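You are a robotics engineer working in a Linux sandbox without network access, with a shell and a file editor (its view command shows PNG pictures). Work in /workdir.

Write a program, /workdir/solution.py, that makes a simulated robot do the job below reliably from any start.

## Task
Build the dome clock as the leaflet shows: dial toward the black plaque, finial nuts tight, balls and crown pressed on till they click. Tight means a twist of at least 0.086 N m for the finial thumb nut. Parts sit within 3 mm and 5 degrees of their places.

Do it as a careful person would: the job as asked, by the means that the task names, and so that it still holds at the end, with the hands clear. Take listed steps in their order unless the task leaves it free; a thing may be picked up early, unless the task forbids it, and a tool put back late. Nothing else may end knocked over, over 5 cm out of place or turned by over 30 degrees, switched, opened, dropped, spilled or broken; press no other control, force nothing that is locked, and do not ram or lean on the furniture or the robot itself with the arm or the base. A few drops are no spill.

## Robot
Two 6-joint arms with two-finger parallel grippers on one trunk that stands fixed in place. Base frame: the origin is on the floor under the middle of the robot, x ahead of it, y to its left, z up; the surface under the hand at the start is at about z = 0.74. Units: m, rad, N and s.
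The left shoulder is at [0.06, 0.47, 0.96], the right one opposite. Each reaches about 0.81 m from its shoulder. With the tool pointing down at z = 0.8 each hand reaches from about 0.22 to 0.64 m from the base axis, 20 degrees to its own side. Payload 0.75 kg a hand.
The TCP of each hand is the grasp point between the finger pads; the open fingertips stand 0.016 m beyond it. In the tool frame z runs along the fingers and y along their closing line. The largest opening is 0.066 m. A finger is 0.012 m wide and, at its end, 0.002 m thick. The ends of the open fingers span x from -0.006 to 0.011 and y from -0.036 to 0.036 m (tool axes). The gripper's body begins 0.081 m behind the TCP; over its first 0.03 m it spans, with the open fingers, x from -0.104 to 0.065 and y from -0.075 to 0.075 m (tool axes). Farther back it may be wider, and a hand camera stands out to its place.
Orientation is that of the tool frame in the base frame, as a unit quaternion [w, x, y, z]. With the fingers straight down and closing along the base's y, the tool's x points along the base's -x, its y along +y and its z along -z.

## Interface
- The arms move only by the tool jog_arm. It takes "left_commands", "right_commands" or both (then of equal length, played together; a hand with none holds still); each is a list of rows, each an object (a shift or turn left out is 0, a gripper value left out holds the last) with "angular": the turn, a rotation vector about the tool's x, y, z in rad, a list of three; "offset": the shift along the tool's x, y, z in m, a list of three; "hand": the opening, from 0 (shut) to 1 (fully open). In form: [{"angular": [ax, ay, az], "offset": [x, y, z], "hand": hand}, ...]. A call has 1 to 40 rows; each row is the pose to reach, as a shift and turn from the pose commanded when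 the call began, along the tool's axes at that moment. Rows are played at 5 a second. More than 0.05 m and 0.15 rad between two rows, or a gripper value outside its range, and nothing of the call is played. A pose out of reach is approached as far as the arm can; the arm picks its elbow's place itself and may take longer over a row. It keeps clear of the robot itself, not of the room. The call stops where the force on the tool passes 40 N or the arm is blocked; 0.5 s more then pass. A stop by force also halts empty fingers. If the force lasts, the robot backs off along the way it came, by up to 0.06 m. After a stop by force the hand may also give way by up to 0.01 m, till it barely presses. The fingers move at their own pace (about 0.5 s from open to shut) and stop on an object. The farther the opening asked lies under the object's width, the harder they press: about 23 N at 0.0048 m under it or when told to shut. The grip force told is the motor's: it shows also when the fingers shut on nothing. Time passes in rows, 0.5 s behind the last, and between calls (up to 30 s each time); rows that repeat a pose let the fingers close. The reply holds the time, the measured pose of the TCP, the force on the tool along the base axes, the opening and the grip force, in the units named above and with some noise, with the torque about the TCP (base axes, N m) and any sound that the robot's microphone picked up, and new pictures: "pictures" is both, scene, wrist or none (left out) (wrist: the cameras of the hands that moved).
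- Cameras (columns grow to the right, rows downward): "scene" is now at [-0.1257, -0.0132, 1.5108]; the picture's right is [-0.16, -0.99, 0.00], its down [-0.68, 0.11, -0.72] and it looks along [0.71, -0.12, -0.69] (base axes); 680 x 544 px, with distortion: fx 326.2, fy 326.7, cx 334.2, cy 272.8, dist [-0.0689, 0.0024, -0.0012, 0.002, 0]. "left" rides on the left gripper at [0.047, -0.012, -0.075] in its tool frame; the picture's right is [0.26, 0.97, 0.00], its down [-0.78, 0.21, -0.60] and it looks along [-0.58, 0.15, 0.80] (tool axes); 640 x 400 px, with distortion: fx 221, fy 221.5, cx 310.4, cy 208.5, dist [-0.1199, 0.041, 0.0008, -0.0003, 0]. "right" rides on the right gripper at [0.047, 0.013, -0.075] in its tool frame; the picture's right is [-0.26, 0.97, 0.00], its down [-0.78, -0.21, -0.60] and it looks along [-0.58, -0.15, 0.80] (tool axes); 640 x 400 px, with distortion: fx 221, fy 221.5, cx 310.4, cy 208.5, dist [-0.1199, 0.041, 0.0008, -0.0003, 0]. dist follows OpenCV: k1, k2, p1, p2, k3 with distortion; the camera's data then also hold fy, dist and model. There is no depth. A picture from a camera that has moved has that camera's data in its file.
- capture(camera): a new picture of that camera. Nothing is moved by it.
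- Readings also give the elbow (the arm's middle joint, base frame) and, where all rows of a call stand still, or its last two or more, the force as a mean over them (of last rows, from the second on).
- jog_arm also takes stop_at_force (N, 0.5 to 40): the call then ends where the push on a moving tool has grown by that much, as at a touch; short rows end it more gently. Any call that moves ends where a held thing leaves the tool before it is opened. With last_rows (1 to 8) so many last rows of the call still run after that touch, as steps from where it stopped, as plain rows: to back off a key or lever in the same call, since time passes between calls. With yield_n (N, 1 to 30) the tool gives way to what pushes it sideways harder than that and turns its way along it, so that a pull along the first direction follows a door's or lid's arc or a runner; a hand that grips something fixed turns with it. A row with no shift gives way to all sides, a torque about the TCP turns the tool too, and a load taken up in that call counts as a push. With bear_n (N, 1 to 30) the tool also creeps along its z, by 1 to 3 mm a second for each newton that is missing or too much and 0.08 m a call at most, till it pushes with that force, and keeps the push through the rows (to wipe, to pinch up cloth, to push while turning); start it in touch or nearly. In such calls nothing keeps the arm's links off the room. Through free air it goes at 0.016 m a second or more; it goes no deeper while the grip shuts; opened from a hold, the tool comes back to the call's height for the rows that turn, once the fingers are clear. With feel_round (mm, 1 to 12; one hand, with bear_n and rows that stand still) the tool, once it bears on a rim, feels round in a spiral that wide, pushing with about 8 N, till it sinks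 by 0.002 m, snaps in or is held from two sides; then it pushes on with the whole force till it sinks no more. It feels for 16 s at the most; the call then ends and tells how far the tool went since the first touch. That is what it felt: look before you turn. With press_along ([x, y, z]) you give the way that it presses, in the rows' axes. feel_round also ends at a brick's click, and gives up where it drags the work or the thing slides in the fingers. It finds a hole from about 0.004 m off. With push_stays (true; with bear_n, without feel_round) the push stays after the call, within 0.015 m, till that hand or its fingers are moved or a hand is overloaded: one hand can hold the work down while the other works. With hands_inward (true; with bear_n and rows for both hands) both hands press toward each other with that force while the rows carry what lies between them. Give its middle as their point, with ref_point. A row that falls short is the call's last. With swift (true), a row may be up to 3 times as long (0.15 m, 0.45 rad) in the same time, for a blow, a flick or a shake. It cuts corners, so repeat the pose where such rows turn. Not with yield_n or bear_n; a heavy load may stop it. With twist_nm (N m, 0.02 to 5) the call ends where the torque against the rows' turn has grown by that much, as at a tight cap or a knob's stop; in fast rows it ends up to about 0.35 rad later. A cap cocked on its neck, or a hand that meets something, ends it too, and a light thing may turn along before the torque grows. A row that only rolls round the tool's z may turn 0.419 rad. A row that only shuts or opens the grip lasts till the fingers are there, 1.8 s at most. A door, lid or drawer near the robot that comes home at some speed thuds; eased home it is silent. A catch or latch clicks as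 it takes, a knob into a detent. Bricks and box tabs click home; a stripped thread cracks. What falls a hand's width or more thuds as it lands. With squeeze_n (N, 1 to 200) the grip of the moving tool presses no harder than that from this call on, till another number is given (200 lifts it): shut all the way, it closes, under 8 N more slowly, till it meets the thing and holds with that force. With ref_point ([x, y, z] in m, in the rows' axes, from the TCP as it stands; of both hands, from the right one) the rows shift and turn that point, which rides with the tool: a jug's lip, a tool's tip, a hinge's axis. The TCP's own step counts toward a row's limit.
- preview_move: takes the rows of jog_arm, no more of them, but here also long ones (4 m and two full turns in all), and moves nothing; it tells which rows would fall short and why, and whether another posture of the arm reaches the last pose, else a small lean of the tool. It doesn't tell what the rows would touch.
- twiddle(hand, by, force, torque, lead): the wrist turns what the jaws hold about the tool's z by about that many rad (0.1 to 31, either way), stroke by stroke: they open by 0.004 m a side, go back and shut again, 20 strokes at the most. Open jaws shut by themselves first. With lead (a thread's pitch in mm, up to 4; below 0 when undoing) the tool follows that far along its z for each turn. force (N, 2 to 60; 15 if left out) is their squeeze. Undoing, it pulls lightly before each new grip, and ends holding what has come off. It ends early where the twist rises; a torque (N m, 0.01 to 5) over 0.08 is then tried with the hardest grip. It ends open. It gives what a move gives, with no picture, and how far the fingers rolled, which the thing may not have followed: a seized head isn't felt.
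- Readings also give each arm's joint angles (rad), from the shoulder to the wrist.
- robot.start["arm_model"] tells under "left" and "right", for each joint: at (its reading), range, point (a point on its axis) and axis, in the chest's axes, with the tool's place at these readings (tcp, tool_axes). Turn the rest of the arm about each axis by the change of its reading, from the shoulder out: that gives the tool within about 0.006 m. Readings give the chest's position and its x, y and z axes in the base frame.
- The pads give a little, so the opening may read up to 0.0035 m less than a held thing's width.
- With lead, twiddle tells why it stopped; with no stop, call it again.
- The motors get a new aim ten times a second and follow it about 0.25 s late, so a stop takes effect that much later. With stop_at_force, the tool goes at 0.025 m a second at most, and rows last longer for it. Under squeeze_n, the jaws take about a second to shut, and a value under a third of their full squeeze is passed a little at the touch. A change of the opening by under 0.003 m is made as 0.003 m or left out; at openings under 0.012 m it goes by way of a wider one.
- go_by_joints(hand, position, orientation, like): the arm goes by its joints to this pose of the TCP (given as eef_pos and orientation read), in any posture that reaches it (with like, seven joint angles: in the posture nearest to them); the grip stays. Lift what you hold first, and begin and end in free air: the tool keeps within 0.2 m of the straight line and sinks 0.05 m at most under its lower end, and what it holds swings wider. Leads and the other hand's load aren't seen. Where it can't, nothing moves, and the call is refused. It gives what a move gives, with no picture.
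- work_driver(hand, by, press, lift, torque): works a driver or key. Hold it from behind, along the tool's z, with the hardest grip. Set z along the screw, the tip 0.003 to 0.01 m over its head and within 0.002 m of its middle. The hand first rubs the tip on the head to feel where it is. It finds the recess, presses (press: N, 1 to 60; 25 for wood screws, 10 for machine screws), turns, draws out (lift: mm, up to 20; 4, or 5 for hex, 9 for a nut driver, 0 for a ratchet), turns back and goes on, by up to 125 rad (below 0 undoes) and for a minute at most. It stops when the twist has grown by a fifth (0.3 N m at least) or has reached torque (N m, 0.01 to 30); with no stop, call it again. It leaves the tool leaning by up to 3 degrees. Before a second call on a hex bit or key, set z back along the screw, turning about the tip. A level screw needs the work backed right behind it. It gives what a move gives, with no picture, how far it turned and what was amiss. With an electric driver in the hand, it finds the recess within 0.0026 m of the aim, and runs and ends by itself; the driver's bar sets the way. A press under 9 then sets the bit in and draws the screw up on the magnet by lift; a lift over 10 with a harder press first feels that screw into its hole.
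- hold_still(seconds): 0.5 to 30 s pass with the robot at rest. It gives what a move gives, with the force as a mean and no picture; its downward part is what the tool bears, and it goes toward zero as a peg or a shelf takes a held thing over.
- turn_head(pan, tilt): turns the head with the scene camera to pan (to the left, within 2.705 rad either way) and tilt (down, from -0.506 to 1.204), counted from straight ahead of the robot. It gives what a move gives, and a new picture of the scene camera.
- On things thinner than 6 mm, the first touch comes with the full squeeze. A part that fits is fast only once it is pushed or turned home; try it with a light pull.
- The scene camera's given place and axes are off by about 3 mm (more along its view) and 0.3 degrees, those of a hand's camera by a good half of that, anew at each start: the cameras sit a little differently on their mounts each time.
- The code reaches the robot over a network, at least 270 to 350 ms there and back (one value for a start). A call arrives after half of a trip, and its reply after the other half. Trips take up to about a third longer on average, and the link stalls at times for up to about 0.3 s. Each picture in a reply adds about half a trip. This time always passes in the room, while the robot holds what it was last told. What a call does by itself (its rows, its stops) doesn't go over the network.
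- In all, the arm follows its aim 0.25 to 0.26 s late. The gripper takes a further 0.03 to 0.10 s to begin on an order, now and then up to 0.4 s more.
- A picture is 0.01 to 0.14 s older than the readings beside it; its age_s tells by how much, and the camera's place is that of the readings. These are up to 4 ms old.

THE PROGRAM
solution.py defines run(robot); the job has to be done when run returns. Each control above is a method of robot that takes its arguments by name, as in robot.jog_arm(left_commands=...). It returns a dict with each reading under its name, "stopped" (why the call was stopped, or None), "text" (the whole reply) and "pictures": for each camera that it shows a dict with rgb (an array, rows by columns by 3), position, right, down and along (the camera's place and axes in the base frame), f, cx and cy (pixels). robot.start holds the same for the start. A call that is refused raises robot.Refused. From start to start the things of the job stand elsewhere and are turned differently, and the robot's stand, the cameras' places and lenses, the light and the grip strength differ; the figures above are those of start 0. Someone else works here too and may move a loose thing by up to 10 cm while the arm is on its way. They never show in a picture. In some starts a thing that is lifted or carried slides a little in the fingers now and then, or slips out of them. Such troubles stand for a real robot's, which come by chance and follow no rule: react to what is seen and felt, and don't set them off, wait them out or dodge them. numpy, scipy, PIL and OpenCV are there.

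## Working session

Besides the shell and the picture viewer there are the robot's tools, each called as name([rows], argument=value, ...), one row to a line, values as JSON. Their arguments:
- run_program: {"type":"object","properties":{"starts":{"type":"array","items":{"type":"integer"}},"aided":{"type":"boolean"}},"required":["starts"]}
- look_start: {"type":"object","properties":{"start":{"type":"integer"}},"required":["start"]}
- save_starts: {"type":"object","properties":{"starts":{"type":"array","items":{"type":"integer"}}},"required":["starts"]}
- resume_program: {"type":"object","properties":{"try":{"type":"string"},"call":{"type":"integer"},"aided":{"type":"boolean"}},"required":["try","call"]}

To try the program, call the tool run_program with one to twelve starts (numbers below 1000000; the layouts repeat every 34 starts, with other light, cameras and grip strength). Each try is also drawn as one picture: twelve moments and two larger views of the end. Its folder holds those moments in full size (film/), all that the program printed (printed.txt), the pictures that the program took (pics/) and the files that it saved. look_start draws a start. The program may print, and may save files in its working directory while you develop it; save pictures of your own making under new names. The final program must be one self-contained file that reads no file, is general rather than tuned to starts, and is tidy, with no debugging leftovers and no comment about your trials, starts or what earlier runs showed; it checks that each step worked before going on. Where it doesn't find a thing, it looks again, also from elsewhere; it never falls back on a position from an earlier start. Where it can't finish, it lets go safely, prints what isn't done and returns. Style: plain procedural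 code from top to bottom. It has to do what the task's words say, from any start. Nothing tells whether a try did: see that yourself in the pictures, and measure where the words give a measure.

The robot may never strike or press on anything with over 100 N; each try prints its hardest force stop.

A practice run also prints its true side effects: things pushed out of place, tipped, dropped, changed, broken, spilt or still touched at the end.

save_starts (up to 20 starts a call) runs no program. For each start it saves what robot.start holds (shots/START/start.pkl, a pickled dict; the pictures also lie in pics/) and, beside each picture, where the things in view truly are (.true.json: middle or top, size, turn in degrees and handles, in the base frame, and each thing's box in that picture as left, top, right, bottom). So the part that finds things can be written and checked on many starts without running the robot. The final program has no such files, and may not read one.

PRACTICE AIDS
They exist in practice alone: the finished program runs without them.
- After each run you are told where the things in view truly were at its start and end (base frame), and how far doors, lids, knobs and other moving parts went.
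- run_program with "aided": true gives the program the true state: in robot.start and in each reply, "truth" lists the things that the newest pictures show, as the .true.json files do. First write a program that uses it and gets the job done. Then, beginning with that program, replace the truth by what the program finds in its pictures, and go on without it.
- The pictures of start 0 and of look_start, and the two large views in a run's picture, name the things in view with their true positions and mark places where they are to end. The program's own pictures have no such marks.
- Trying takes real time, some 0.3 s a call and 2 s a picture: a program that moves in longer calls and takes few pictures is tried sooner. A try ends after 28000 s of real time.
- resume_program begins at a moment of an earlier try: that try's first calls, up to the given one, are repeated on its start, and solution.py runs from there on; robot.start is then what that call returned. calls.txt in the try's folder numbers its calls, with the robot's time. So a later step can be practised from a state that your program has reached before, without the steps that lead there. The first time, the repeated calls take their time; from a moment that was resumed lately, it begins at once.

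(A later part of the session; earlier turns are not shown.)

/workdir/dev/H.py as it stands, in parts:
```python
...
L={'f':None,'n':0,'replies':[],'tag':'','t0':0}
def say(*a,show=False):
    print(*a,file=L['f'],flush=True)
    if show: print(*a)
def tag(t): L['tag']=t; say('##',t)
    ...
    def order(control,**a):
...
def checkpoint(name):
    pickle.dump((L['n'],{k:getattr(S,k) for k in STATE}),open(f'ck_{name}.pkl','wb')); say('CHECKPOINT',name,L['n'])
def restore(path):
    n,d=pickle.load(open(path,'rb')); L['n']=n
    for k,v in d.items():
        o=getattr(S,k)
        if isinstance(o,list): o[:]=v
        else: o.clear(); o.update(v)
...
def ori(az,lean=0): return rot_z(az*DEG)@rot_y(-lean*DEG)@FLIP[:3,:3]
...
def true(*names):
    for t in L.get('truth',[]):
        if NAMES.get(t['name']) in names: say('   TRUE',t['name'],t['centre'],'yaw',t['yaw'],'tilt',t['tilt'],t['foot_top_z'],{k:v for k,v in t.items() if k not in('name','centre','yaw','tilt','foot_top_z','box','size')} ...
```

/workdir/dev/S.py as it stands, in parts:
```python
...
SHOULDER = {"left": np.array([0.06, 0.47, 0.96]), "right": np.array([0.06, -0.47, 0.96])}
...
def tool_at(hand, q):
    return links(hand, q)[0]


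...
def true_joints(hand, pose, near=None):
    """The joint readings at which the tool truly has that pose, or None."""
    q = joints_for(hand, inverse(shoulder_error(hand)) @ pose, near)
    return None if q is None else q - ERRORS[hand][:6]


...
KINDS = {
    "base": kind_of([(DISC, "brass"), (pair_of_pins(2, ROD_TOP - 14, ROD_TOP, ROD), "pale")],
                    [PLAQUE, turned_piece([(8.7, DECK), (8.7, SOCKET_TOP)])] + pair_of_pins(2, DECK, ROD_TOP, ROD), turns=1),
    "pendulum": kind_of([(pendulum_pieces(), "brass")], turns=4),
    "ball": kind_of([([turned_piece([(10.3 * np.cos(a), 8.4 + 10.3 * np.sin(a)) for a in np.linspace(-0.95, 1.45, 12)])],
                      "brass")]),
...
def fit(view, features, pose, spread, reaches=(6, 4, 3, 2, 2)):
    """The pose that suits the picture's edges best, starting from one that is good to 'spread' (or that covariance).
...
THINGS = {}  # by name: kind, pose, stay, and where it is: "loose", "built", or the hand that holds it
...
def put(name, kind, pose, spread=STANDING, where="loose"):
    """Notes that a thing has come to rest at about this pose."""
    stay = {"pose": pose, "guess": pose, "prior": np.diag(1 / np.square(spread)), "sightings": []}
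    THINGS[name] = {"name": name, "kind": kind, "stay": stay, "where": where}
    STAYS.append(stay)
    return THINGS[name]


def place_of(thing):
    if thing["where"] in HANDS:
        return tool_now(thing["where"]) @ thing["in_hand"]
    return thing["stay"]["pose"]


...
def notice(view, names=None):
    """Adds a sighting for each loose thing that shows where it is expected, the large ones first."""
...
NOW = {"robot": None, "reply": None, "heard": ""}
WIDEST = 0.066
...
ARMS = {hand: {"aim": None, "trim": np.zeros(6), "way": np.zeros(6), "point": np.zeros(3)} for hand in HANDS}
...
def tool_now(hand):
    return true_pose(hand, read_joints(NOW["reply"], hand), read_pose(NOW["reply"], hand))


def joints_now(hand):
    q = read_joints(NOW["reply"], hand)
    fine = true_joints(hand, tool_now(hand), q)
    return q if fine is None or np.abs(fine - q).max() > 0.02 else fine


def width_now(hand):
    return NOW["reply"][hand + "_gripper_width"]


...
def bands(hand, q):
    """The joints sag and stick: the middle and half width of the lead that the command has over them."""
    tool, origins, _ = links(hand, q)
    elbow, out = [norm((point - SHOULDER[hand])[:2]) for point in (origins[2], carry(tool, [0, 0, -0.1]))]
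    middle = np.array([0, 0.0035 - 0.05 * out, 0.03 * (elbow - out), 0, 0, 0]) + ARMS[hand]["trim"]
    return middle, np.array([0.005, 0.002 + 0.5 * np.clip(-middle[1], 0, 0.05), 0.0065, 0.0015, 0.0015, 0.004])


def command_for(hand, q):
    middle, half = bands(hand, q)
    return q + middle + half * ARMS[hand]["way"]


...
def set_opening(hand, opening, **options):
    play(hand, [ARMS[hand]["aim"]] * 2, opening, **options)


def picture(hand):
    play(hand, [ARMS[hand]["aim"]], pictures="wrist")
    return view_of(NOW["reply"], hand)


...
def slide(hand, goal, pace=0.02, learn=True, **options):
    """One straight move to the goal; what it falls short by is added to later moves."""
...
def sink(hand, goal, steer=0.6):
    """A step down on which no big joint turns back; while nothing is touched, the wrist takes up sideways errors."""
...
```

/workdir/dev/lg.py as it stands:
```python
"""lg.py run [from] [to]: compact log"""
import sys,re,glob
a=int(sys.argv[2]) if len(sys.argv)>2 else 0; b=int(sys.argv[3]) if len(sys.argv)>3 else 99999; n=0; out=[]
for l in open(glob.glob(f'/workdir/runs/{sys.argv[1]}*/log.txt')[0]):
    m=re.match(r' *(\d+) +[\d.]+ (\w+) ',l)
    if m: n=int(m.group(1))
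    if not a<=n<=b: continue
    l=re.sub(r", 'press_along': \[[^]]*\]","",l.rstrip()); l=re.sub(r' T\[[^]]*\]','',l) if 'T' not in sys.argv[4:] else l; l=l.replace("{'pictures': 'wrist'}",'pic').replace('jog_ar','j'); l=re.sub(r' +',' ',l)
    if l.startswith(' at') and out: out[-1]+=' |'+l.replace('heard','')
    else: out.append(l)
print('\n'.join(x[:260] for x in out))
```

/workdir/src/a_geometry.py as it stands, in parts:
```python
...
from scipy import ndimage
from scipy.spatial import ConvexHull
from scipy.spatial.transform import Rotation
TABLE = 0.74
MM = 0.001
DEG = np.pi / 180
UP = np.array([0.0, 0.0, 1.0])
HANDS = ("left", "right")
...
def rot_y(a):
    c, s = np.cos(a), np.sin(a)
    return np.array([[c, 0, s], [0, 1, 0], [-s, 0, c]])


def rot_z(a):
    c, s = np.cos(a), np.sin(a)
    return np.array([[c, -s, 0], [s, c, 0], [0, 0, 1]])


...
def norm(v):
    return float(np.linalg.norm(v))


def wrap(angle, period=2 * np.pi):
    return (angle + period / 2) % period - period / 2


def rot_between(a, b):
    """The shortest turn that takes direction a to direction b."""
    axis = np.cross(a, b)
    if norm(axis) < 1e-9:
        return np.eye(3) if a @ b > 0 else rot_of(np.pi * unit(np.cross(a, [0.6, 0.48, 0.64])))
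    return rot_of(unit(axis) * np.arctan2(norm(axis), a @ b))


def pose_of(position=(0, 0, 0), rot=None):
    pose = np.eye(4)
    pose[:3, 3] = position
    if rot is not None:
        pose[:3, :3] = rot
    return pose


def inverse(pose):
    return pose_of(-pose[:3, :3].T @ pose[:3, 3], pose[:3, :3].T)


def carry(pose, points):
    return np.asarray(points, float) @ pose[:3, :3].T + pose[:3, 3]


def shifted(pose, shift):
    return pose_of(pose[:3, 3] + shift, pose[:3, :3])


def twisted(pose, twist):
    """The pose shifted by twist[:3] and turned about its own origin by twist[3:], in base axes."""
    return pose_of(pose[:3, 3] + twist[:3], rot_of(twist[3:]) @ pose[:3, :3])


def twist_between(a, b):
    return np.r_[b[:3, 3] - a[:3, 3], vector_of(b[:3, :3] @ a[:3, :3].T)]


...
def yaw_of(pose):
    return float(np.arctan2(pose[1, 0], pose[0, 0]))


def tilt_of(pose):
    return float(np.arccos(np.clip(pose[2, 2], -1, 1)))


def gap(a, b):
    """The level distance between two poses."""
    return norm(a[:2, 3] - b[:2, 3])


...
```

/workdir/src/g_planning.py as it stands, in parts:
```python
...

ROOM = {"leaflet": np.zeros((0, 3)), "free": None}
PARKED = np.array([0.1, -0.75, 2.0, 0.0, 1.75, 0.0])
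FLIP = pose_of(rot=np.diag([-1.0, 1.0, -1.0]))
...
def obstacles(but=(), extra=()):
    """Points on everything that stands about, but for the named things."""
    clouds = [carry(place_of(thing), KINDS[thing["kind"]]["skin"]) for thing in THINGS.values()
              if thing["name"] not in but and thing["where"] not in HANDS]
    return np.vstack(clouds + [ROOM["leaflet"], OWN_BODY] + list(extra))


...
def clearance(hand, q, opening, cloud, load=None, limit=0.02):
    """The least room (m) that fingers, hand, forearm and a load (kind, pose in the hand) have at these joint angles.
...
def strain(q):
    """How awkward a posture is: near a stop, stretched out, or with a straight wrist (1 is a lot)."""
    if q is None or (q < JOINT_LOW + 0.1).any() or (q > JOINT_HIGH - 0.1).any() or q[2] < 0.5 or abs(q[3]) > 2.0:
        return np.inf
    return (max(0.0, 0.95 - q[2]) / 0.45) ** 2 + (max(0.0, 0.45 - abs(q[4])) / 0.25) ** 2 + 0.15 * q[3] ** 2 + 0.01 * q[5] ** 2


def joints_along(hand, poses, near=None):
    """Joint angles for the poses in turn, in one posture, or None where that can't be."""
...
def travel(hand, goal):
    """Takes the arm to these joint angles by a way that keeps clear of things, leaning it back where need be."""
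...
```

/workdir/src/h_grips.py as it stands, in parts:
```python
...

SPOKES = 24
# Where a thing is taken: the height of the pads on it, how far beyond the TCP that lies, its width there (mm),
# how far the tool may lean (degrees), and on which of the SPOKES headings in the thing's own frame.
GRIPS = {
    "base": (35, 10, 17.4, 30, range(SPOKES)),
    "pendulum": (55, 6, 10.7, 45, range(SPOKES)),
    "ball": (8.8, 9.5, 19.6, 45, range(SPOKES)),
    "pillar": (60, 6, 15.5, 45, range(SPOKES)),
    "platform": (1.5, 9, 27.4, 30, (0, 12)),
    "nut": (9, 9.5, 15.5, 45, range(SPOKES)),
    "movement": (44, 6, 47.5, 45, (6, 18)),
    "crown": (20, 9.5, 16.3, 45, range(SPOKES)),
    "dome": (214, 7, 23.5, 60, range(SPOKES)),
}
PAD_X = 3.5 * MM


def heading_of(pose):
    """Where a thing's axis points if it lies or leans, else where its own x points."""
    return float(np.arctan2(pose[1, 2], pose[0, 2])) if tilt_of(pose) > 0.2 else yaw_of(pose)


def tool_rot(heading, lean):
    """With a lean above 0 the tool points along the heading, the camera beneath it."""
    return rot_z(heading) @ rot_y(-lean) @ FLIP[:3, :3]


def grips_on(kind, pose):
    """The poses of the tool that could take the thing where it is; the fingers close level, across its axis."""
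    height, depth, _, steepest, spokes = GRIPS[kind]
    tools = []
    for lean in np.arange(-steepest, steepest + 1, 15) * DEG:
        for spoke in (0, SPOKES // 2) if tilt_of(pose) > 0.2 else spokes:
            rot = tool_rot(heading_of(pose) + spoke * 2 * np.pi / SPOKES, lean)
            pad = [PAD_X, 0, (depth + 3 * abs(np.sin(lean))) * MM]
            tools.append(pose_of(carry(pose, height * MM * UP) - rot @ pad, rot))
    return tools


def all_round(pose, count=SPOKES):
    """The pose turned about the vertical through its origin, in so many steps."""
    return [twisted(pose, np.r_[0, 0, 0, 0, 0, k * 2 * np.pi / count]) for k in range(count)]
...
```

View /workdir/tmp/sheet0.png

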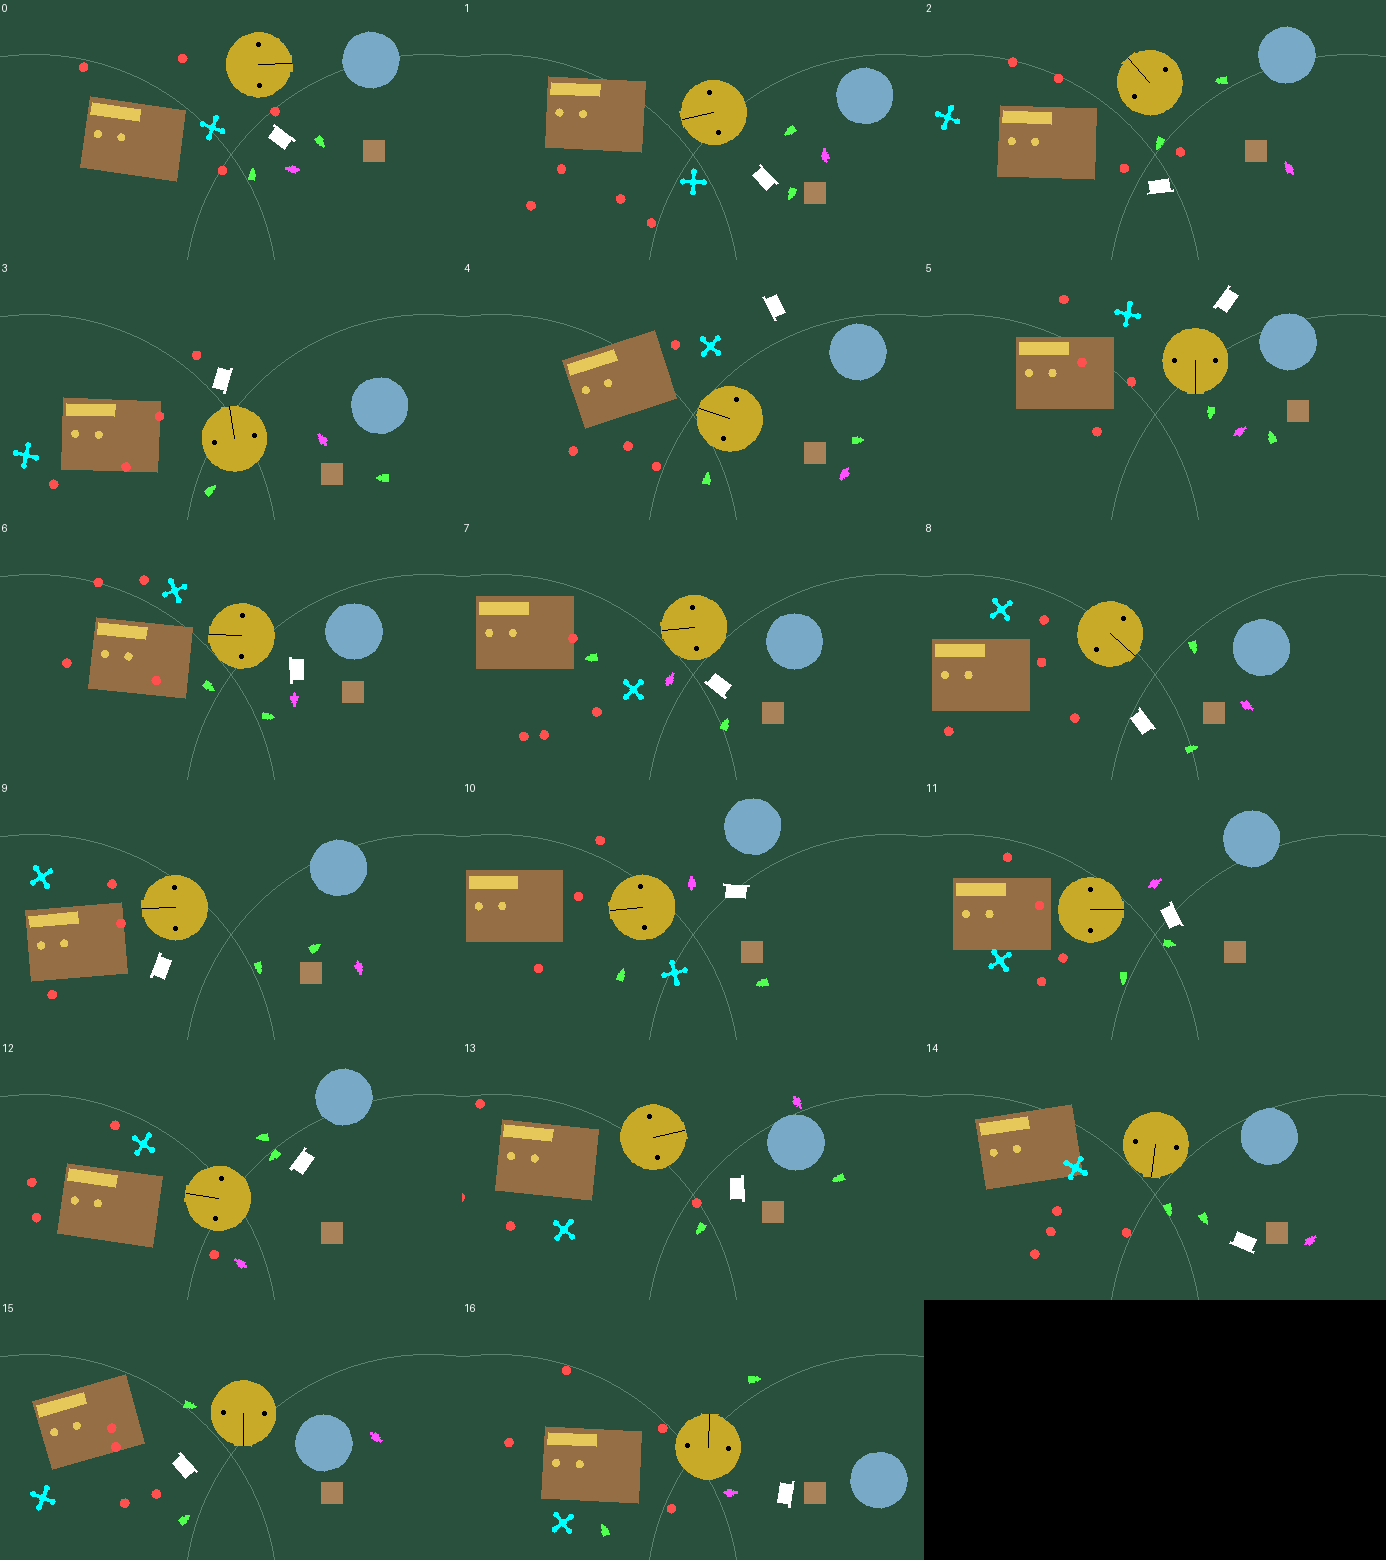

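View /workdir/tmp/sheet1.png

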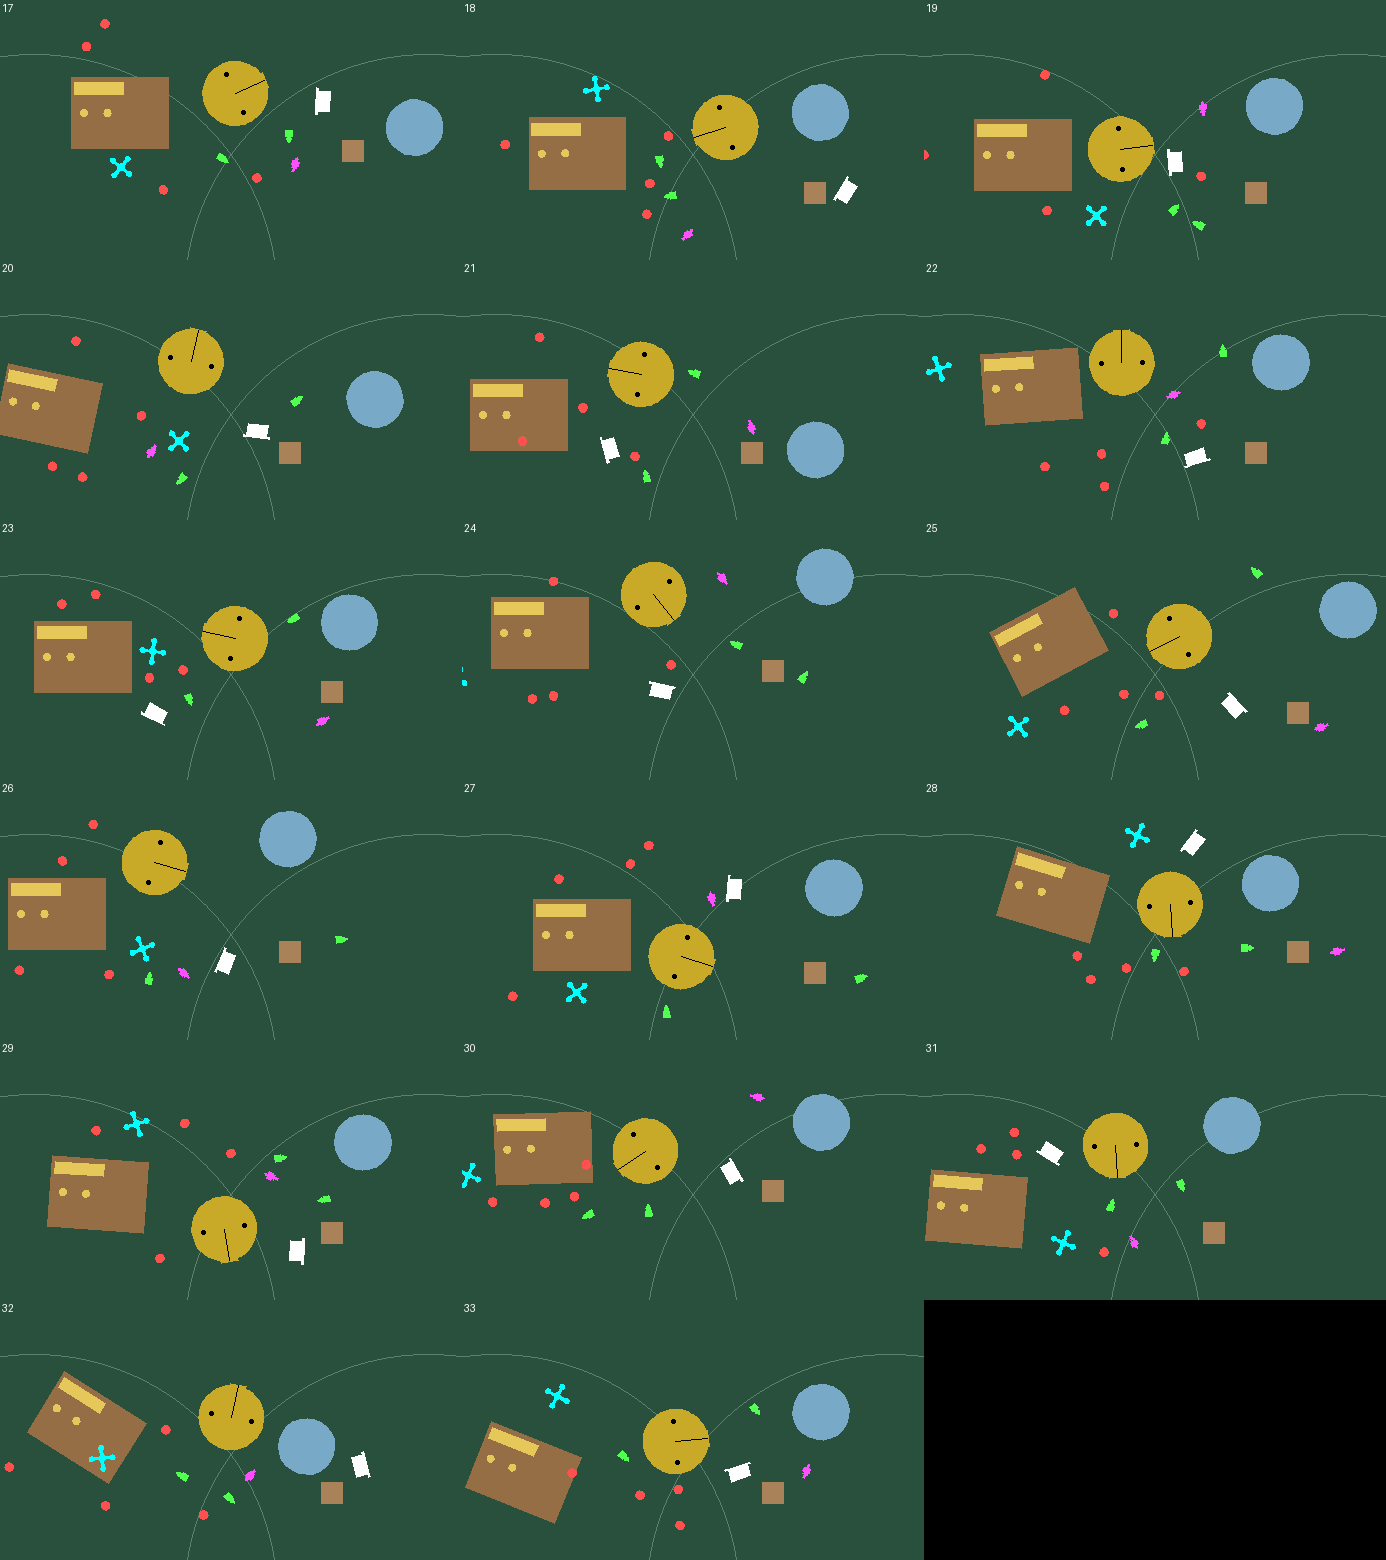

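```bash
cd /workdir; python - <<'E'
import re
s=open('src/h_grips.py').read()
head=s[:s.index('# Where a thing is taken')]
new=head+'''# Where a thing is taken: the height of the pads on it, how far beyond the TCP that lies, its width there (mm),
# how far the tool may lean (degrees), and on which of the SPOKES headings in the thing's own frame.
GRIPS = {
    "base": (35, 10, 17.4, 30, range(SPOKES)),
    "pendulum": (55, 6, 10.7, 45, range(SPOKES)),
    "ball": (8.8, 9.5, 19.6, 45, range(SPOKES)),
    "pillar": (60, 6, 15.5, 45, range(SPOKES)),
    "platform": (1.5, 9, 27.4, 30, (0, 12)),
    "nut": (8, 10, 15.5, 45, range(SPOKES)),
    "movement": (44, 6, 47.5, 45, (6, 18)),
    "crown": (20, 10, 16.3, 45, range(SPOKES)),
    "dome": (214, 7, 23.5, 60, range(SPOKES)),
}
LENGTH = {"nut": 28.0, "crown": 34.0}
PAD_X = 3.5 * MM


def upright(pose):
    return tilt_of(pose) < 0.2


def heading_of(pose):
    """Where a thing's axis points if it lies or leans, else where its own x points."""
    return yaw_of(pose) if upright(pose) else float(np.arctan2(pose[1, 2], pose[0, 2]))


def tool_rot(heading, lean):
    """With a lean above 0 the tool points along the heading, the camera beneath it."""
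    return rot_z(heading) @ rot_y(-lean) @ FLIP[:3, :3]


def grips_on(kind, pose):
    """The grips that could take the thing where it is; the fingers close level, across its axis or at need along it."""
    height, depth, width, steepest, spokes = GRIPS[kind]
    ways = [(spoke, height, width, 0.0) for spoke in (spokes if upright(pose) else (0, SPOKES // 2))]
    if kind in LENGTH and not upright(pose):
        ways += [(spoke, LENGTH[kind] / 2, LENGTH[kind], 2.0) for spoke in (SPOKES // 4, 3 * SPOKES // 4)]
    grips = []
    for lean in np.arange(-steepest, steepest + 1, 15) * DEG:
        for spoke, height, width, cost in ways:
            rot = tool_rot(heading_of(pose) + spoke * 2 * np.pi / SPOKES, lean)
            pad = np.array([PAD_X, 0, (depth + 3 * abs(np.sin(lean))) * MM])
            tool = pose_of(carry(pose, height * MM * UP) - rot @ pad, rot)
            grips.append({"grip": inverse(pose) @ tool, "pad": pad, "width": width * MM, "cost": cost,
                          "opening": min(WIDEST, (width + 13) * MM)})
    return grips


def all_round(pose, count=SPOKES):
    """The pose turned about the vertical through its origin, in so many steps."""
    return [twisted(pose, np.r_[0, 0, 0, 0, 0, k * 2 * np.pi / count]) for k in range(count)]


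def station(hand, tool, rise):
    """A place of the tool that is reached from so far straight above, with the cost of its postures."""
    path = joints_along(hand, (shifted(tool, share * rise * UP) for share in (0, 0.15, 0.4, 0.7, 1)))
    cost = np.inf
    if path:
        cost = 0.5 * strain(path[0]) + 0.3 * strain(path[-1]) + 25 * bands(hand, path[0])[1][1] + 0.5 * tilt_of(tool @ FLIP) ** 2
    return {"hand": hand, "tool": tool, "rise": rise, "path": path, "cost": cost, "crowding": None}


def crowding(place, opening, cloud, own=None):
    """What it costs that things stand near the hand on its way down to a station."""
    if place["crowding"] is None:
        room = 1.0
        for q in place["path"]:
            room = min(room, clearance(place["hand"], q, opening, cloud, limit=0.012))
            if room < 0.001 or (own is not None and clearance(place["hand"], q, opening, own, limit=0.002) < 0.001):
                room = 0.0
                break
        place["room"] = room
        place["crowding"] = np.inf if room < 0.001 else 3 * (1 - room / 0.012) ** 3
    return place["crowding"]


def plan_carry(thing, here, goals, drop, steepest=None, hands=HANDS):
    """The best way to take a thing from 'here' and set it at one of the goals with one hand, or None.

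    It is let down from 'drop' above the goal, the tool leaning by 'steepest' at most.
    """
    kind = thing["kind"]
    lowest = -np.cos(((GRIPS[kind][3] if steepest is None else steepest) + 4) * DEG)
    options, goals = [], np.array(goals)
    for hand in hands:
        sets = {}
        for grip in grips_on(kind, here):
            ends = [end for end in goals @ grip["grip"] if end[2, 2] < lowest]
            take = station(hand, here @ grip["grip"], LIFT) if ends else {"cost": np.inf}
            for end in ends if take["cost"] < np.inf else ():
                key = np.floor(end[:3] * [100, 100, 100, 2000] + 0.37).tobytes()
                if key not in sets:
                    sets[key] = station(hand, end, drop)
                options.append((grip["cost"] + take["cost"] + 1.5 * sets[key]["cost"], take, sets[key], grip))
    cloud, own, best = obstacles([thing["name"]]), carry(here, KINDS[kind]["skin"]), {"cost": np.inf}
    for cost, take, put_down, grip in sorted(options, key=lambda option: option[0]):
        if cost >= best["cost"]:
            break
        cost += crowding(take, grip["opening"], cloud, own)
        if cost < best["cost"]:
            cost += crowding(put_down, grip["opening"] - 0.004, cloud)
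        if cost < best["cost"]:
            best = dict(grip, cost=cost, hand=take["hand"], take=take, set=put_down,
                        goal=put_down["tool"] @ inverse(grip["grip"]))
    return best if best["cost"] < np.inf else None


def resting(kind, spot, tilt=0.0, heading=0.0):
    """The pose of a thing that rests on the table with its axis so tilted, its middle over the spot."""
    rot, solid = rot_z(heading) @ rot_y(tilt), KINDS[kind]["solid"]
    middle = rot @ solid["middle"]
    return pose_of([spot[0] - middle[0], spot[1] - middle[1], TABLE - (np.vstack(solid["corners"]) @ rot[2]).min()], rot)


def free_spots(thing):
    """Places on the table with room for the thing and a hand, the handiest first."""
    cloud, spots = obstacles([thing["name"]], [ROOM["reserved"]]), ROOM["table"]
    footprint = np.linalg.norm(KINDS[thing["kind"]]["hull"]["corners"][:, :2], axis=1).max()
    room = KDTree(cloud[:, :2]).query(spots)[0] - max(footprint, 0.017)
    tall = KDTree(cloud[cloud[:, 2] > TABLE + 0.05, :2]).query(spots)[0]
    reach = np.min([np.linalg.norm(spots - SHOULDER[hand][:2], axis=1) for hand in HANDS], axis=0)
    cost = (np.maximum(0.06 - room, 0) / 0.04) ** 2 + (np.maximum(0.14 - tall, 0) / 0.08) ** 2 + ((reach - 0.43) / 0.15) ** 2
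    cost += 2 * np.linalg.norm(spots - place_of(thing)[:2, 3], axis=1) + 2 * np.abs(spots[:, 1])
    chosen = []
    for k in np.argsort(cost):
        if room[k] > 0.018 and ROOM["inside"][k] > footprint + 0.02 and all(norm(spots[k] - spot) > 0.07 for spot in chosen):
            chosen.append(spots[k])
    return chosen[:14]


def plan_stop(thing, onward):
    """The best carry to a place on the table from where the thing is better to take: upright if that can be."""
    kind, here = thing["kind"], place_of(thing)
    tilts = [0.0] * (kind != "crown") + [min(tilt_of(here), 75 * DEG) if kind == "ball" else tilt_of(here)] * (not upright(here))
    for tilt in tilts:
        best = {"total": np.inf}
        for number, spot in enumerate(free_spots(thing)):
            rests = [resting(kind, spot, tilt, k * 2 * np.pi / SPOKES) for k in range(SPOKES)]
            if best["total"] < 3 + 0.5 * number or not plan_carry(thing, here, rests, LIFT):
                continue
            for group in [rests] if tilt == 0 and not KINDS[kind]["turns"] else [[rest] for rest in rests[::2]]:
                if tilt and kind != "crown":
                    later = plan_carry(thing, group[0], all_round(resting(kind, spot)), LIFT)
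                else:
                    later = onward(group[0])
                first = later and later["cost"] < best["total"] and plan_carry(thing, here, group, LIFT)
                if first and first["cost"] + later["cost"] + 0.1 * number < best["total"]:
                    best = dict(first, total=first["cost"] + later["cost"] + 0.1 * number)
        if best["total"] < np.inf:
            return best
    return None
'''
new=new.replace("SPOKES = 24\n","SPOKES = 24\nLIFT = 0.08\n")
open('src/h_grips.py','w').write(new)
s=open('src/a_geometry.py').read().replace("import ConvexHull","import ConvexHull, KDTree"); open('src/a_geometry.py','w').write(s)
s=open('src/g_planning.py').read().replace('''ROOM = {"leaflet": np.zeros((0, 3)), "free": None}''','''# Points on the leaflet and on the table, how far inside its edges those lie, and points kept free for the base.
ROOM = {"leaflet": np.zeros((0, 3)), "table": None, "inside": None, "reserved": np.zeros((0, 3))}'''); open('src/g_planning.py','w').write(s)
E
cat > src/i_handling.py <<'E'


# ---------------------------------------------------------------- taking things and setting them down

SEARCH = [np.zeros(3)] + [radius * MM * np.array([np.cos(a), np.sin(a), 0])
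                          for radius, count in ((1.0, 6), (2.0, 10)) for a in np.arange(count) * 2 * np.pi / count + radius]


def look(hand):
    view = picture(hand)
    view["seen"] = notice(view)
    return view


def holds(thing):
    return abs(width_now(thing["where"]) - thing["width"]) < 0.0045


def tool_for(thing, pose, height=0.0):
    """The tool's pose that has the held thing so high above this pose."""
    return shifted(pose, height * UP) @ inverse(thing["in_hand"])


def squared(in_hand, plan):
    """A pose in the hand once the pads have centred the thing and turned it square to them."""
    pinch = carry(plan["grip"], plan["pad"])
    rot = rot_between(in_hand[:3, :3] @ plan["grip"][:3, 1], np.array([0, 1.0, 0])) @ in_hand[:3, :3]
    return pose_of(carry(in_hand, pinch) * [1, 0, 1] - rot @ pinch, rot)


def measure_held(thing, view, spread):
    """Corrects the thing's pose in the hand by a picture; the spread is of shifts and turns about the pads."""
    tool, kind = view["tool"], KINDS[thing["kind"]]
    lever = np.eye(6)
    lever[:3, 3:] = np.cross(np.eye(3), thing["in_hand"][:3, 3] - thing["pad"]).T
    axes = np.kron(np.eye(2), tool[:3, :3]) @ lever
    found = fit(view, kind["features"], tool @ thing["in_hand"], axes @ np.diag(np.square(spread)) @ axes.T)
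    if found["share"] > 0.5:
        thing["in_hand"] = inverse(tool) @ found["pose"]
    return found["share"] > 0.5


def lower(hand, goal, heights):
    """Steps down through these heights above the goal; False at a touch."""
    return all(sink(hand, shifted(goal, height * UP)) for height in heights)


def rise(hand, height):
    """Straight up, slowly at first."""
    start = tool_now(hand)
    if height > 0.02:
        slide(hand, shifted(start, 0.012 * UP), pace=0.006, learn=False)
    return slide(hand, shifted(start, height * UP), pace=0.015)


def reach_for(thing, plan):
    """Brings the open fingers round the thing, looking on the way. False if it is no longer where it was."""
    hand, was = plan["hand"], place_of(thing)
    ARMS[hand]["point"] = plan["pad"]
    set_opening(hand, plan["opening"])
    travel(hand, plan["take"]["path"][-1])
    for height in (0.03, 0.012):
        if thing["name"] not in look(hand)["seen"]:
            return False
        if gap(was, place_of(thing)) > 0.006:
            return False
        slide(hand, shifted(place_of(thing) @ plan["grip"], height * UP))
    lower(hand, place_of(thing) @ plan["grip"], (0.005, 0))
    return True


def take(thing, plan):
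    """Takes the thing by the plan's grip and lifts it; False if it isn't in the hand then."""
    hand = plan["hand"]
    if not reach_for(thing, plan):
        return False
    set_opening(hand, 0)
    thing.update(where=hand, in_hand=squared(inverse(tool_now(hand)) @ place_of(thing), plan), pad=plan["pad"],
                 width=plan["width"], opening=plan["opening"] - 0.004)
    if not holds(thing):
        set_opening(hand, plan["opening"])
    rise(hand, LIFT)
    if holds(thing):
        turn = 0.002 if thing["kind"] == "ball" else 0.02
        measure_held(thing, picture(hand), [0.001, 0.0005, 0.001, 0.3 * turn, turn, 0.3 * turn])
    return holds(thing)


def bring(thing, plan, goal):
    """Carries the held thing to the top of the plan's way down to the goal."""
    hand = plan["hand"]
    ARMS[hand]["point"] = thing["in_hand"][:3, 3]
    q = true_joints(hand, tool_for(thing, goal, plan["set"]["rise"]), plan["set"]["path"][-1])
    travel(hand, plan["set"]["path"][-1] if q is None else q)


def release(thing, pose, spread, where, height):
    """Opens the hand and lifts it away."""
    hand = thing["where"]
    set_opening(hand, thing["opening"])
    thing = put(thing["name"], thing["kind"], pose, spread, where)
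    rise(hand, height)
    return thing


def set_down(thing, plan):
    """Sets the held thing on the table at the plan's goal and sees where it came to rest."""
    hand, goal = plan["hand"], plan["goal"]
    bring(thing, plan, goal)
    look(hand)
    for height in (0.03, 0.012):
        slide(hand, tool_for(thing, goal, height))
    lower(hand, tool_for(thing, goal), (0.005, 0.002, 0, -0.002))
    turn = 0.002 if upright(goal) and not KINDS[thing["kind"]]["turns"] else 0.2
    thing = release(thing, goal, np.array([0.003, 0.003, 0.0003, 0.002, 0.002, turn]), "loose", LIFT)
    return thing["name"] in look(hand)["seen"]
E
cat > dev/X.py <<'E'
"""experiment helpers"""
from H import *
def fake_table(x0=.23):
    g=np.stack(np.meshgrid(np.arange(x0,.75,.01),np.arange(-.55,.55,.01)),-1).reshape(-1,2)
    ROOM.update(table=g,inside=np.minimum(g[:,0]-x0,.55-np.abs(g[:,1])),reserved=np.zeros((0,3)))
    for t in THINGS.values():
        if not KINDS[t['kind']]['turns'] and upright(t['stay']['pose']): t['stay']['prior'][5,5]=1/.002**2
def splan(p):
    if not p: return 'None'
    return f"{p['hand']} cost {p['cost']:.2f} tot {p.get('total',0):.2f} lean {tilt_of(p['take']['tool']@FLIP)/DEG:.0f}->{tilt_of(p['set']['tool']@FLIP)/DEG:.0f} w {p['width']*1e3:.0f} goal {np.round(p['goal'][:3,3]*1e3)} tilt {tilt_of(p['goal'])/DEG:.0f} head {heading_of(p['goal'])/DEG:.0f} room {p['take']['room']*1e3:.0f},{p['set']['room']*1e3:.0f}"
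def after_bear(h):
    ARMS[h]['aim']=tool_at(h,command_for(h,joints_now(h))+[0,.008,0,0,0,0])
def bear(h,n,rows=10,**o):
    R=tool_now(h)[:3,:3]
    return S.order('jog_arm',**{h+'_commands':[{'offset':[0,0,0]}]*rows},bear_n=n,press_along=(R.T@-UP).tolist(),pictures='none',**o)
def at(t,goal): say('   at',np.round((place_of(t)[:3,3]-goal[:3,3])*1e3,1),'tilt %.1f'%(tilt_of(place_of(t))/DEG),'heard',S.NOW['heard'])
def side_view(h,point,az,dist=.16,lean=62):
    best=None
    for a in range(0,360,10):
        for l in (-45,-60,-75,45):
            R=ori(a,l); T=pose_of(np.array(point)-R@[-.035,0,dist-.075],R); q=true_joints(h,T)
            c=strain(q)
            if c<3 and clearance(h,q,.066,obstacles(),limit=.03)>.02:
                c+=.3*(l>0)+abs(wrap((a+180*(l<0)-az)*DEG))
                if best is None or c<best[0]: best=(c,q)
    return best and best[1]
def fetch(name,onward):
    for k in range(3):
        t=THINGS[name]; p=onward(place_of(t)); say('direct',splan(p))
        if p and p['cost']<6: return t,p
        p=plan_stop(t,onward); say('stop',splan(p)); tag('take '+name)
        if not take(t,p): raise RuntimeError('not taken')
        say('in hand',twist_between(inverse(p['grip']),t['in_hand'])*1e3); tag('down '+name)
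        ok=set_down(t,p); say('landed',ok,twist_between(p['goal'],place_of(THINGS[name]))*1e3); true(t['kind'])
E
sed -i 's/^def tool_for.*$//' dev/H.py
cat > tmp/p5.py <<'E'
import sys; sys.path.insert(0,'/workdir/dev')
from X import *
L['f']=sys.stdout
restore('/workdir/runs/018_start46/ck_platform.pkl'); fake_table(); B=place_of(THINGS['base'])
print(B[:3,3],yaw_of(B)/DEG)
for name,rel,drop,st,n in(('nut0',[.049,0,.101],.06,0,24),('nut1',[-.049,0,.101],.06,0,24),('movement',[0,0,.101],.06,None,1),('crown',[0,0,.164],.05,None,24),('dome',[0,0,.0195],.2,None,24)):
    t=THINGS[name]; G=all_round(B@pose_of(rel),n); on=lambda P:plan_carry(t,P,G,drop,st)
    t0=time.time(); print(name,splan(on(place_of(t))),time.time()-t0); t0=time.time(); print('   ',splan(plan_stop(t,on)),time.time()-t0)
E
python tmp/p5.py
```

```text
[0.39 0.03 0.74] 171.60394140325965
nut0 None 0.0025370121002197266
    None 12.389530897140503
nut1 None 0.0022389888763427734
    None 16.20729923248291
movement right cost 1.16 tot 0.00 lean 15->15 w 48 goal [392.  30. 842.] tilt 0 head 172 room 12,12 0.05226469039916992
    right cost 0.78 tot 1.91 lean 0->0 w 48 goal [ 408. -161.  740.] tilt 0 head 120 room 12,12 1.7876887321472168
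crown None 0.0250093936920166
    left cost 1.66 tot 3.46 lean 15->15 w 16 goal [265. -72. 748.] tilt 90 head -30 room 4,12 1.6087615489959717
dome right cost 1.74 tot 0.00 lean 45->45 w 24 goal [392.  30. 760.] tilt 0 head -38 room 12,12 0.14267945289611816
    right cost 1.10 tot 2.82 lean 30->30 w 24 goal [ 490. -330.  740.] tilt 0 head -75 room 12,12 0.637554407119751
```

```bash
cd /workdir; python - <<'E'
s=open('src/h_grips.py').read()
s=s.replace("LIFT = 0.08\n","LIFT = 0.08\nLEANS = np.array([-40, -30, -15, 0, 15, 30, 40, 50, 60])\n")
s=s.replace("for lean in np.arange(-steepest, steepest + 1, 15) * DEG:","for lean in LEANS[np.abs(LEANS) <= steepest] * DEG:")
s=s.replace(", 45, ",", 50, ")
open('src/h_grips.py','w').write(s)
E
python tmp/p5.py
```

```text
[0.39 0.03 0.74] 171.60394140325965
nut0 None 0.0027418136596679688
    right cost 3.04 tot 4.78 lean 15->15 w 28 goal [ 452. -303.  748.] tilt 90 head -150 room 11,12 9.629936695098877
nut1 None 0.0026302337646484375
    right cost 0.98 tot 3.37 lean 15->15 w 16 goal [323. -98. 748.] tilt 90 head -60 room 11,12 3.0683000087738037
movement right cost 1.16 tot 0.00 lean 15->15 w 48 goal [392.  30. 842.] tilt 0 head 172 room 12,12 0.049292564392089844
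    right cost 0.78 tot 1.91 lean 0->0 w 48 goal [ 408. -161.  740.] tilt 0 head 120 room 12,12 1.7652969360351562
crown None 0.034938812255859375
    left cost 1.66 tot 3.41 lean 15->15 w 16 goal [280. -63. 748.] tilt 90 head -90 room 4,12 2.2540102005004883
dome right cost 1.91 tot 0.00 lean 50->50 w 24 goal [392.  30. 760.] tilt 0 head -8 room 12,12 0.13583064079284668
    right cost 1.10 tot 2.98 lean 30->30 w 24 goal [ 490. -330.  740.] tilt 0 head -75 room 12,12 0.6173889636993408
```

```bash
cd /workdir; cat > solution.py <<'E'
import sys; sys.path.insert(0,'/workdir/dev')
from X import *
@guarded
def run(robot):
    restore('/workdir/runs/018_start46/ck_platform.pkl'); fake_table(); b=THINGS['base']
    rel=pose_of([.049,0,.101]); G=all_round(place_of(b)@rel)
    t,p=fetch('nut1',lambda P:plan_carry(THINGS['nut1'],P,G,.06,0)); checkpoint('nutup'); h=p['hand']; rel=inverse(place_of(b))@p['goal']
    tag('take'); say(take(t,p)); say('in hand',twist_between(inverse(p['grip']),t['in_hand'])*1e3)
    g=lambda:place_of(b)@rel
    bring(t,p,g()); say(look(h)['seen']); slide(h,tool_for(t,g(),.03)); say(look(h)['seen']); slide(h,tool_for(t,g(),.02)); at(t,g()); picture(h); checkpoint('nuthover')
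    for z in (.016,.013,.011,.009,.007,.005,.003):
        ok=sink(h,tool_for(t,g(),z)); at(t,g())
        if not ok: break
    picture(h); true('nut'); checkpoint('nuttouch')
    for k in range(3):
        r=S.order('twiddle',hand=h,by=12.0,force=15,torque=.12,lead=.7); after_bear(h); picture(h); true('nut')
E
echo ok
```

```text
ok
```

resume_program(try="018_start46", call=140, aided=true)

```text
start 46: the program ran to its end; ended at 290 s after 38 calls; force stops 0; side effects: clock nut1 is still touched; picture: runs/019_start46/film.png
truly, at the start (base frame, m): clock base middle [0.392, 0.031, 0.796], turned 172.0 degrees; pendulum middle [0.521, 0.209, 0.772], turned 101.0 degrees; clock pillar middle [0.387, 0.372, 0.783], turned -98.0 degrees; clock pillar middle [0.38, 0.317, 0.783], turned -98.0 degrees; clock platform middle [0.44, 0.33, 0.766], turned -98.0 degrees; clock movement middle [0.478, -0.171, 0.776], turned 145.0 degrees; glass dome middle [0.633, -0.269, 0.851], turned -78.0 degrees; pendulum ball middle [0.43, 0.474, 0.749], turned 40.0 degrees; pendulum ball middle [0.258, 0.04, 0.749], turned -6.0 degrees; pendulum ball middle [0.346, 0.463, 0.749], turned 121.0 degrees; pendulum ball middle [0.566, 0.276, 0.749], turned -46.0 degrees; finial thumb nut middle [0.537, -0.074, 0.748], turned 97.0 degrees; finial thumb nut middle [0.493, -0.102, 0.748], turned 136.0 degrees; clock crown middle [0.237, -0.023, 0.748], turned 57.0 degrees; crown block middle [0.31, -0.24, 0.749], turned -90.0 degrees; clock parts board middle [0.376, 0.288, 0.751], turned -98.0 degrees
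truly, at the end (base frame, m): clock base middle [0.392, 0.031, 0.796], turned 172.0 degrees; pendulum middle [0.392, 0.03, 0.8], turned 82.0 degrees; clock pillar middle [0.441, 0.022, 0.803], turned -144.0 degrees; clock pillar middle [0.343, 0.037, 0.803], turned -127.0 degrees; clock platform middle [0.393, 0.029, 0.844], turned -8.0 degrees; clock movement middle [0.478, -0.171, 0.776], turned 145.0 degrees; glass dome middle [0.633, -0.269, 0.851], turned -78.0 degrees; pendulum ball middle [0.43, 0.474, 0.749], turned 40.0 degrees; pendulum ball middle [0.258, 0.04, 0.749], turned -6.0 degrees; pendulum ball middle [0.346, 0.463, 0.749], turned 121.0 degrees; pendulum ball middle [0.566, 0.276, 0.749], turned -46.0 degrees; finial thumb nut middle [0.537, -0.074, 0.748], turned 97.0 degrees; finial thumb nut middle [0.327, -0.11, 0.832], turned -154.0 degrees; clock crown middle [0.237, -0.023, 0.748], turned 57.0 degrees; crown block middle [0.31, -0.24, 0.749], turned -90.0 degrees; clock parts board middle [0.376, 0.288, 0.751], turned -98.0 degrees
    ~~~~~~^^^^^^^^^^^^^^^^^^^^^^^^^^^^^^^^^^^^^^^^^^^^^^^^^^^
  File "/workdir/dev/S.py", line 1048, in travel
    if not swing(hand, q):
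           ~~~~~^^^^^^^^^
  File "/workdir/dev/S.py", line 918, in swing
    reply = order("go_by_joints", hand=hand, position=aim[:3, 3].tolist(), orientation=[w, x, y, z],
                  like=np.insert(q, 2, 0.0).tolist())
  File "/workdir/dev/H.py", line 21, in order
    try: r=inner(control,**a)
           ~~~~~^^^^^^^^^^^^^
  File "/workdir/dev/S.py", line 756, in order
    reply = NOW["reply"] = getattr(NOW["robot"], control)(**arguments)
                           ~~~~~~~~~~~~~~~~~~~~~~~~~~~~~~^^^^^^^^^^^^^
           ~~~~~~~~~~~~^^
Refused: it found no way there; nothing moved
```

```bash
cd /workdir; python dev/lg.py 019 | cut -c1-200 | head -70; cat runs/019*/calls.txt | tail -3 | cut -c1-400
```

```text
direct None
stop right cost 0.98 tot 3.37 lean 15->15 w 16 goal [323. -98. 748.] tilt 90 head -60 room 11,12
## take nut1
 141 222.8 j2 R [ 209.5 -455.8 1115.5] F[-0.4, 0.0, -0.8] w29.0 g0.0
 142 225.7 go_by_0 L [ 211.4 457.5 1116. ] F[1.1, -1.6, 2.7] w37.3 g0.0
 143 229.0 go_by_0 R [ 495.2 -106. 839.3] F[-5.0, -4.5, 0.0] w29.0 g0.2
 144 230.1 j1 R [ 495.4 -105.8 839.4] F[-4.6, -5.7, 0.3] w29.0 g0.1 pic
 145 232.2 j4 R [ 496.8 -105.9 789. ] F[-0.2, 0.5, 1.5] w29.0 g0.0
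 146 233.4 j1 R [ 496.8 -106.1 788.7] F[0.4, 0.6, 1.0] w29.0 g0.1 pic
 147 235.1 j2 R [ 496.1 -106.8 770.2] F[-1.1, -0.3, 1.2] w29.0 g0.1
 148 236.5 j2 R [ 495.3 -107.9 762.1] F[-2.5, -1.5, 1.4] w29.0 g0.1
 149 237.8 j2 R [ 495.9 -107.6 758.9] F[-6.3, -4.8, 5.7] w28.1 g0.1
 150 239.3 j2 R [ 497.8 -105.9 758.8] F[-1.0, -0.2, 6.0] w14.9 g27.6
 151 241.0 j4 R [ 497.7 -106.2 769.2] F[2.4, 3.3, -2.5] w14.9 g27.8
 152 243.1 j6 R [ 497.9 -107. 838.4] F[1.3, 0.2, -2.3] w14.9 g27.7
 153 244.2 j1 R [ 498. -106.8 838.9] F[0.7, 0.4, -3.7] w14.9 g28.2 pic
in hand [-0.74 0.15 -0.07 0.93 -1.59 2.97]
## down nut1
 154 248.0 go_by_0 R [ 328.5 -105.5 838.1] F[2.5, 3.0, -1.6] w14.9 g27.9
 155 249.1 j1 R [ 327.3 -105.6 838.3] F[2.6, 3.1, -1.1] w14.9 g28.0 pic
 156 251.4 j4 R [ 326. -107.3 787.5] F[-0.1, -0.5, 0.4] w14.9 g27.9
 157 252.6 j2 R [ 328. -103.9 772.2] F[-0.5, -2.2, 1.0] w14.9 g27.1
 158 254.1 j3 R [ 328.5 -103.5 765.1] F[-1.3, -0.7, 1.5] w14.9 g28.1
 159 255.5 j2 R [ 327. -104.4 761.6] F[-2.9, -3.1, 0.4] w14.9 g28.2
 160 256.8 j2 R [ 326.9 -104.8 759.2] F[-2.2, -2.5, 0.8] w14.9 g27.8
 161 258.1 j2 R [ 327.3 -104.4 758.9] F[-2.2, -3.3, 2.9] w14.9 g28.1
 162 259.6 j2 R [ 326.4 -104.8 758.9] F[-3.3, -6.3, 8.8] w23.8 g0.1
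 163 261.4 j4 R [ 325. -106.3 769.3] F[0.9, 0.1, -1.7] w25.1 g0.1
 164 263.5 j6 R [ 326. -105.3 838. ] F[0.6, 0.1, -2.3] w25.1 g0.0
 165 264.6 j1 R [ 326.1 -105.1 838.3] F[0.7, -0.3, -3.2] w25.1 g0.0 pic
landed True [-2.27 -1.06 -0.02 0.02 0.03 4.16]
 TRUE finial thumb nut [0.537, -0.074, 0.748] yaw 97.0 tilt 90 [0.74, 0.756] {}
 TRUE finial thumb nut [0.328, -0.11, 0.748] yaw -156.0 tilt 87 [0.737, 0.759] {}
direct None
stop right cost 2.38 tot 5.20 lean 50->40 w 16 goal [290. -40. 740.] tilt 0 head 135 room 6,9
## take nut1
 166 271.4 j2 R [ 327.3 -104.1 840.4] F[0.2, 0.2, -1.7] w29.0 g0.1
 167 273.5 go_by_0 R [ 328.4 -113.4 837.8] F[-0.6, 0.5, 1.1] w29.0 g0.1
 168 274.6 j1 R [ 328.3 -113.3 837.7] F[0.0, 0.2, 1.1] w29.0 g0.0 pic
 169 276.8 j4 R [ 329.4 -112.4 786.6] F[-2.1, -2.4, 2.5] w29.0 g0.2
 170 277.9 j1 R [ 329.6 -112.1 786.6] F[-2.0, -2.1, 1.8] w29.0 g0.1 pic
 171 279.6 j2 R [ 327.9 -112.9 769.5] F[-2.6, -1.1, 1.9] w29.0 g0.1
 172 281.1 j3 R [ 328.7 -112.4 763.7] F[-1.2, -1.2, 2.0] w29.0 g0.1
 173 282.5 j2 R [ 328.9 -112.1 759.5] F[-3.0, -2.3, 2.0] w29.0 g0.0
 174 284.1 j2 R [ 328.9 -111.7 759.4] F[-1.8, -1.8, 2.3] w14.5 g28.0
 175 285.7 j4 R [ 329. -110.6 772.5] F[1.7, 1.7, -4.2] w14.5 g28.0
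 176 287.9 j6 R [ 327.8 -111.8 842.9] F[2.1, 2.0, -3.1] w14.5 g28.8
 177 289.0 j1 R [ 327.8 -112. 842.9] F[2.3, 0.9, -3.1] w14.5 g27.9 pic
in hand [ 0.65 -0. 0.66 0. 0.88 0. ]
## down nut1
REFUSED go_by_joints it found no way there; nothing moved
 ~~~~~~^^^^^^^^^^^^^^^^^^^^^^^^^^^^^^^^^^^^^^^^^^^^^^^^^^^
 File "/workdir/dev/S.py", line 1048, in travel
 if not swing(hand, q):
 ~~~~~^^^^^^^^^
 File "/workdir/dev/S.py", line 918, in swing
 reply = order("go_by_joints", hand=hand, position=aim[:3, 3].tolist(), orientation=[w, x, y, z],
 like=np.insert(q, 2, 0.0).tolist())
 File "/workdir/dev/H.py", line 21, in order
 try: r=inner(control,**a)
 ~~~~~^^^^^^^^^^^^^
 File "/workdir/dev/S.py", line 756, in order
 reply = NOW["reply"] = getattr(NOW["robot"], control)(**arguments)
 ~~~~~~~~~~~~~~~~~~~~~~~~~~~~~~^^^^^^^^^^^^^
 ~~~~~~~~~~~~^^
Refused: it found no way there; nothing moved
175 285.7 s jog_arm
176 287.9 s jog_arm
177 289.0 s jog_arm
```

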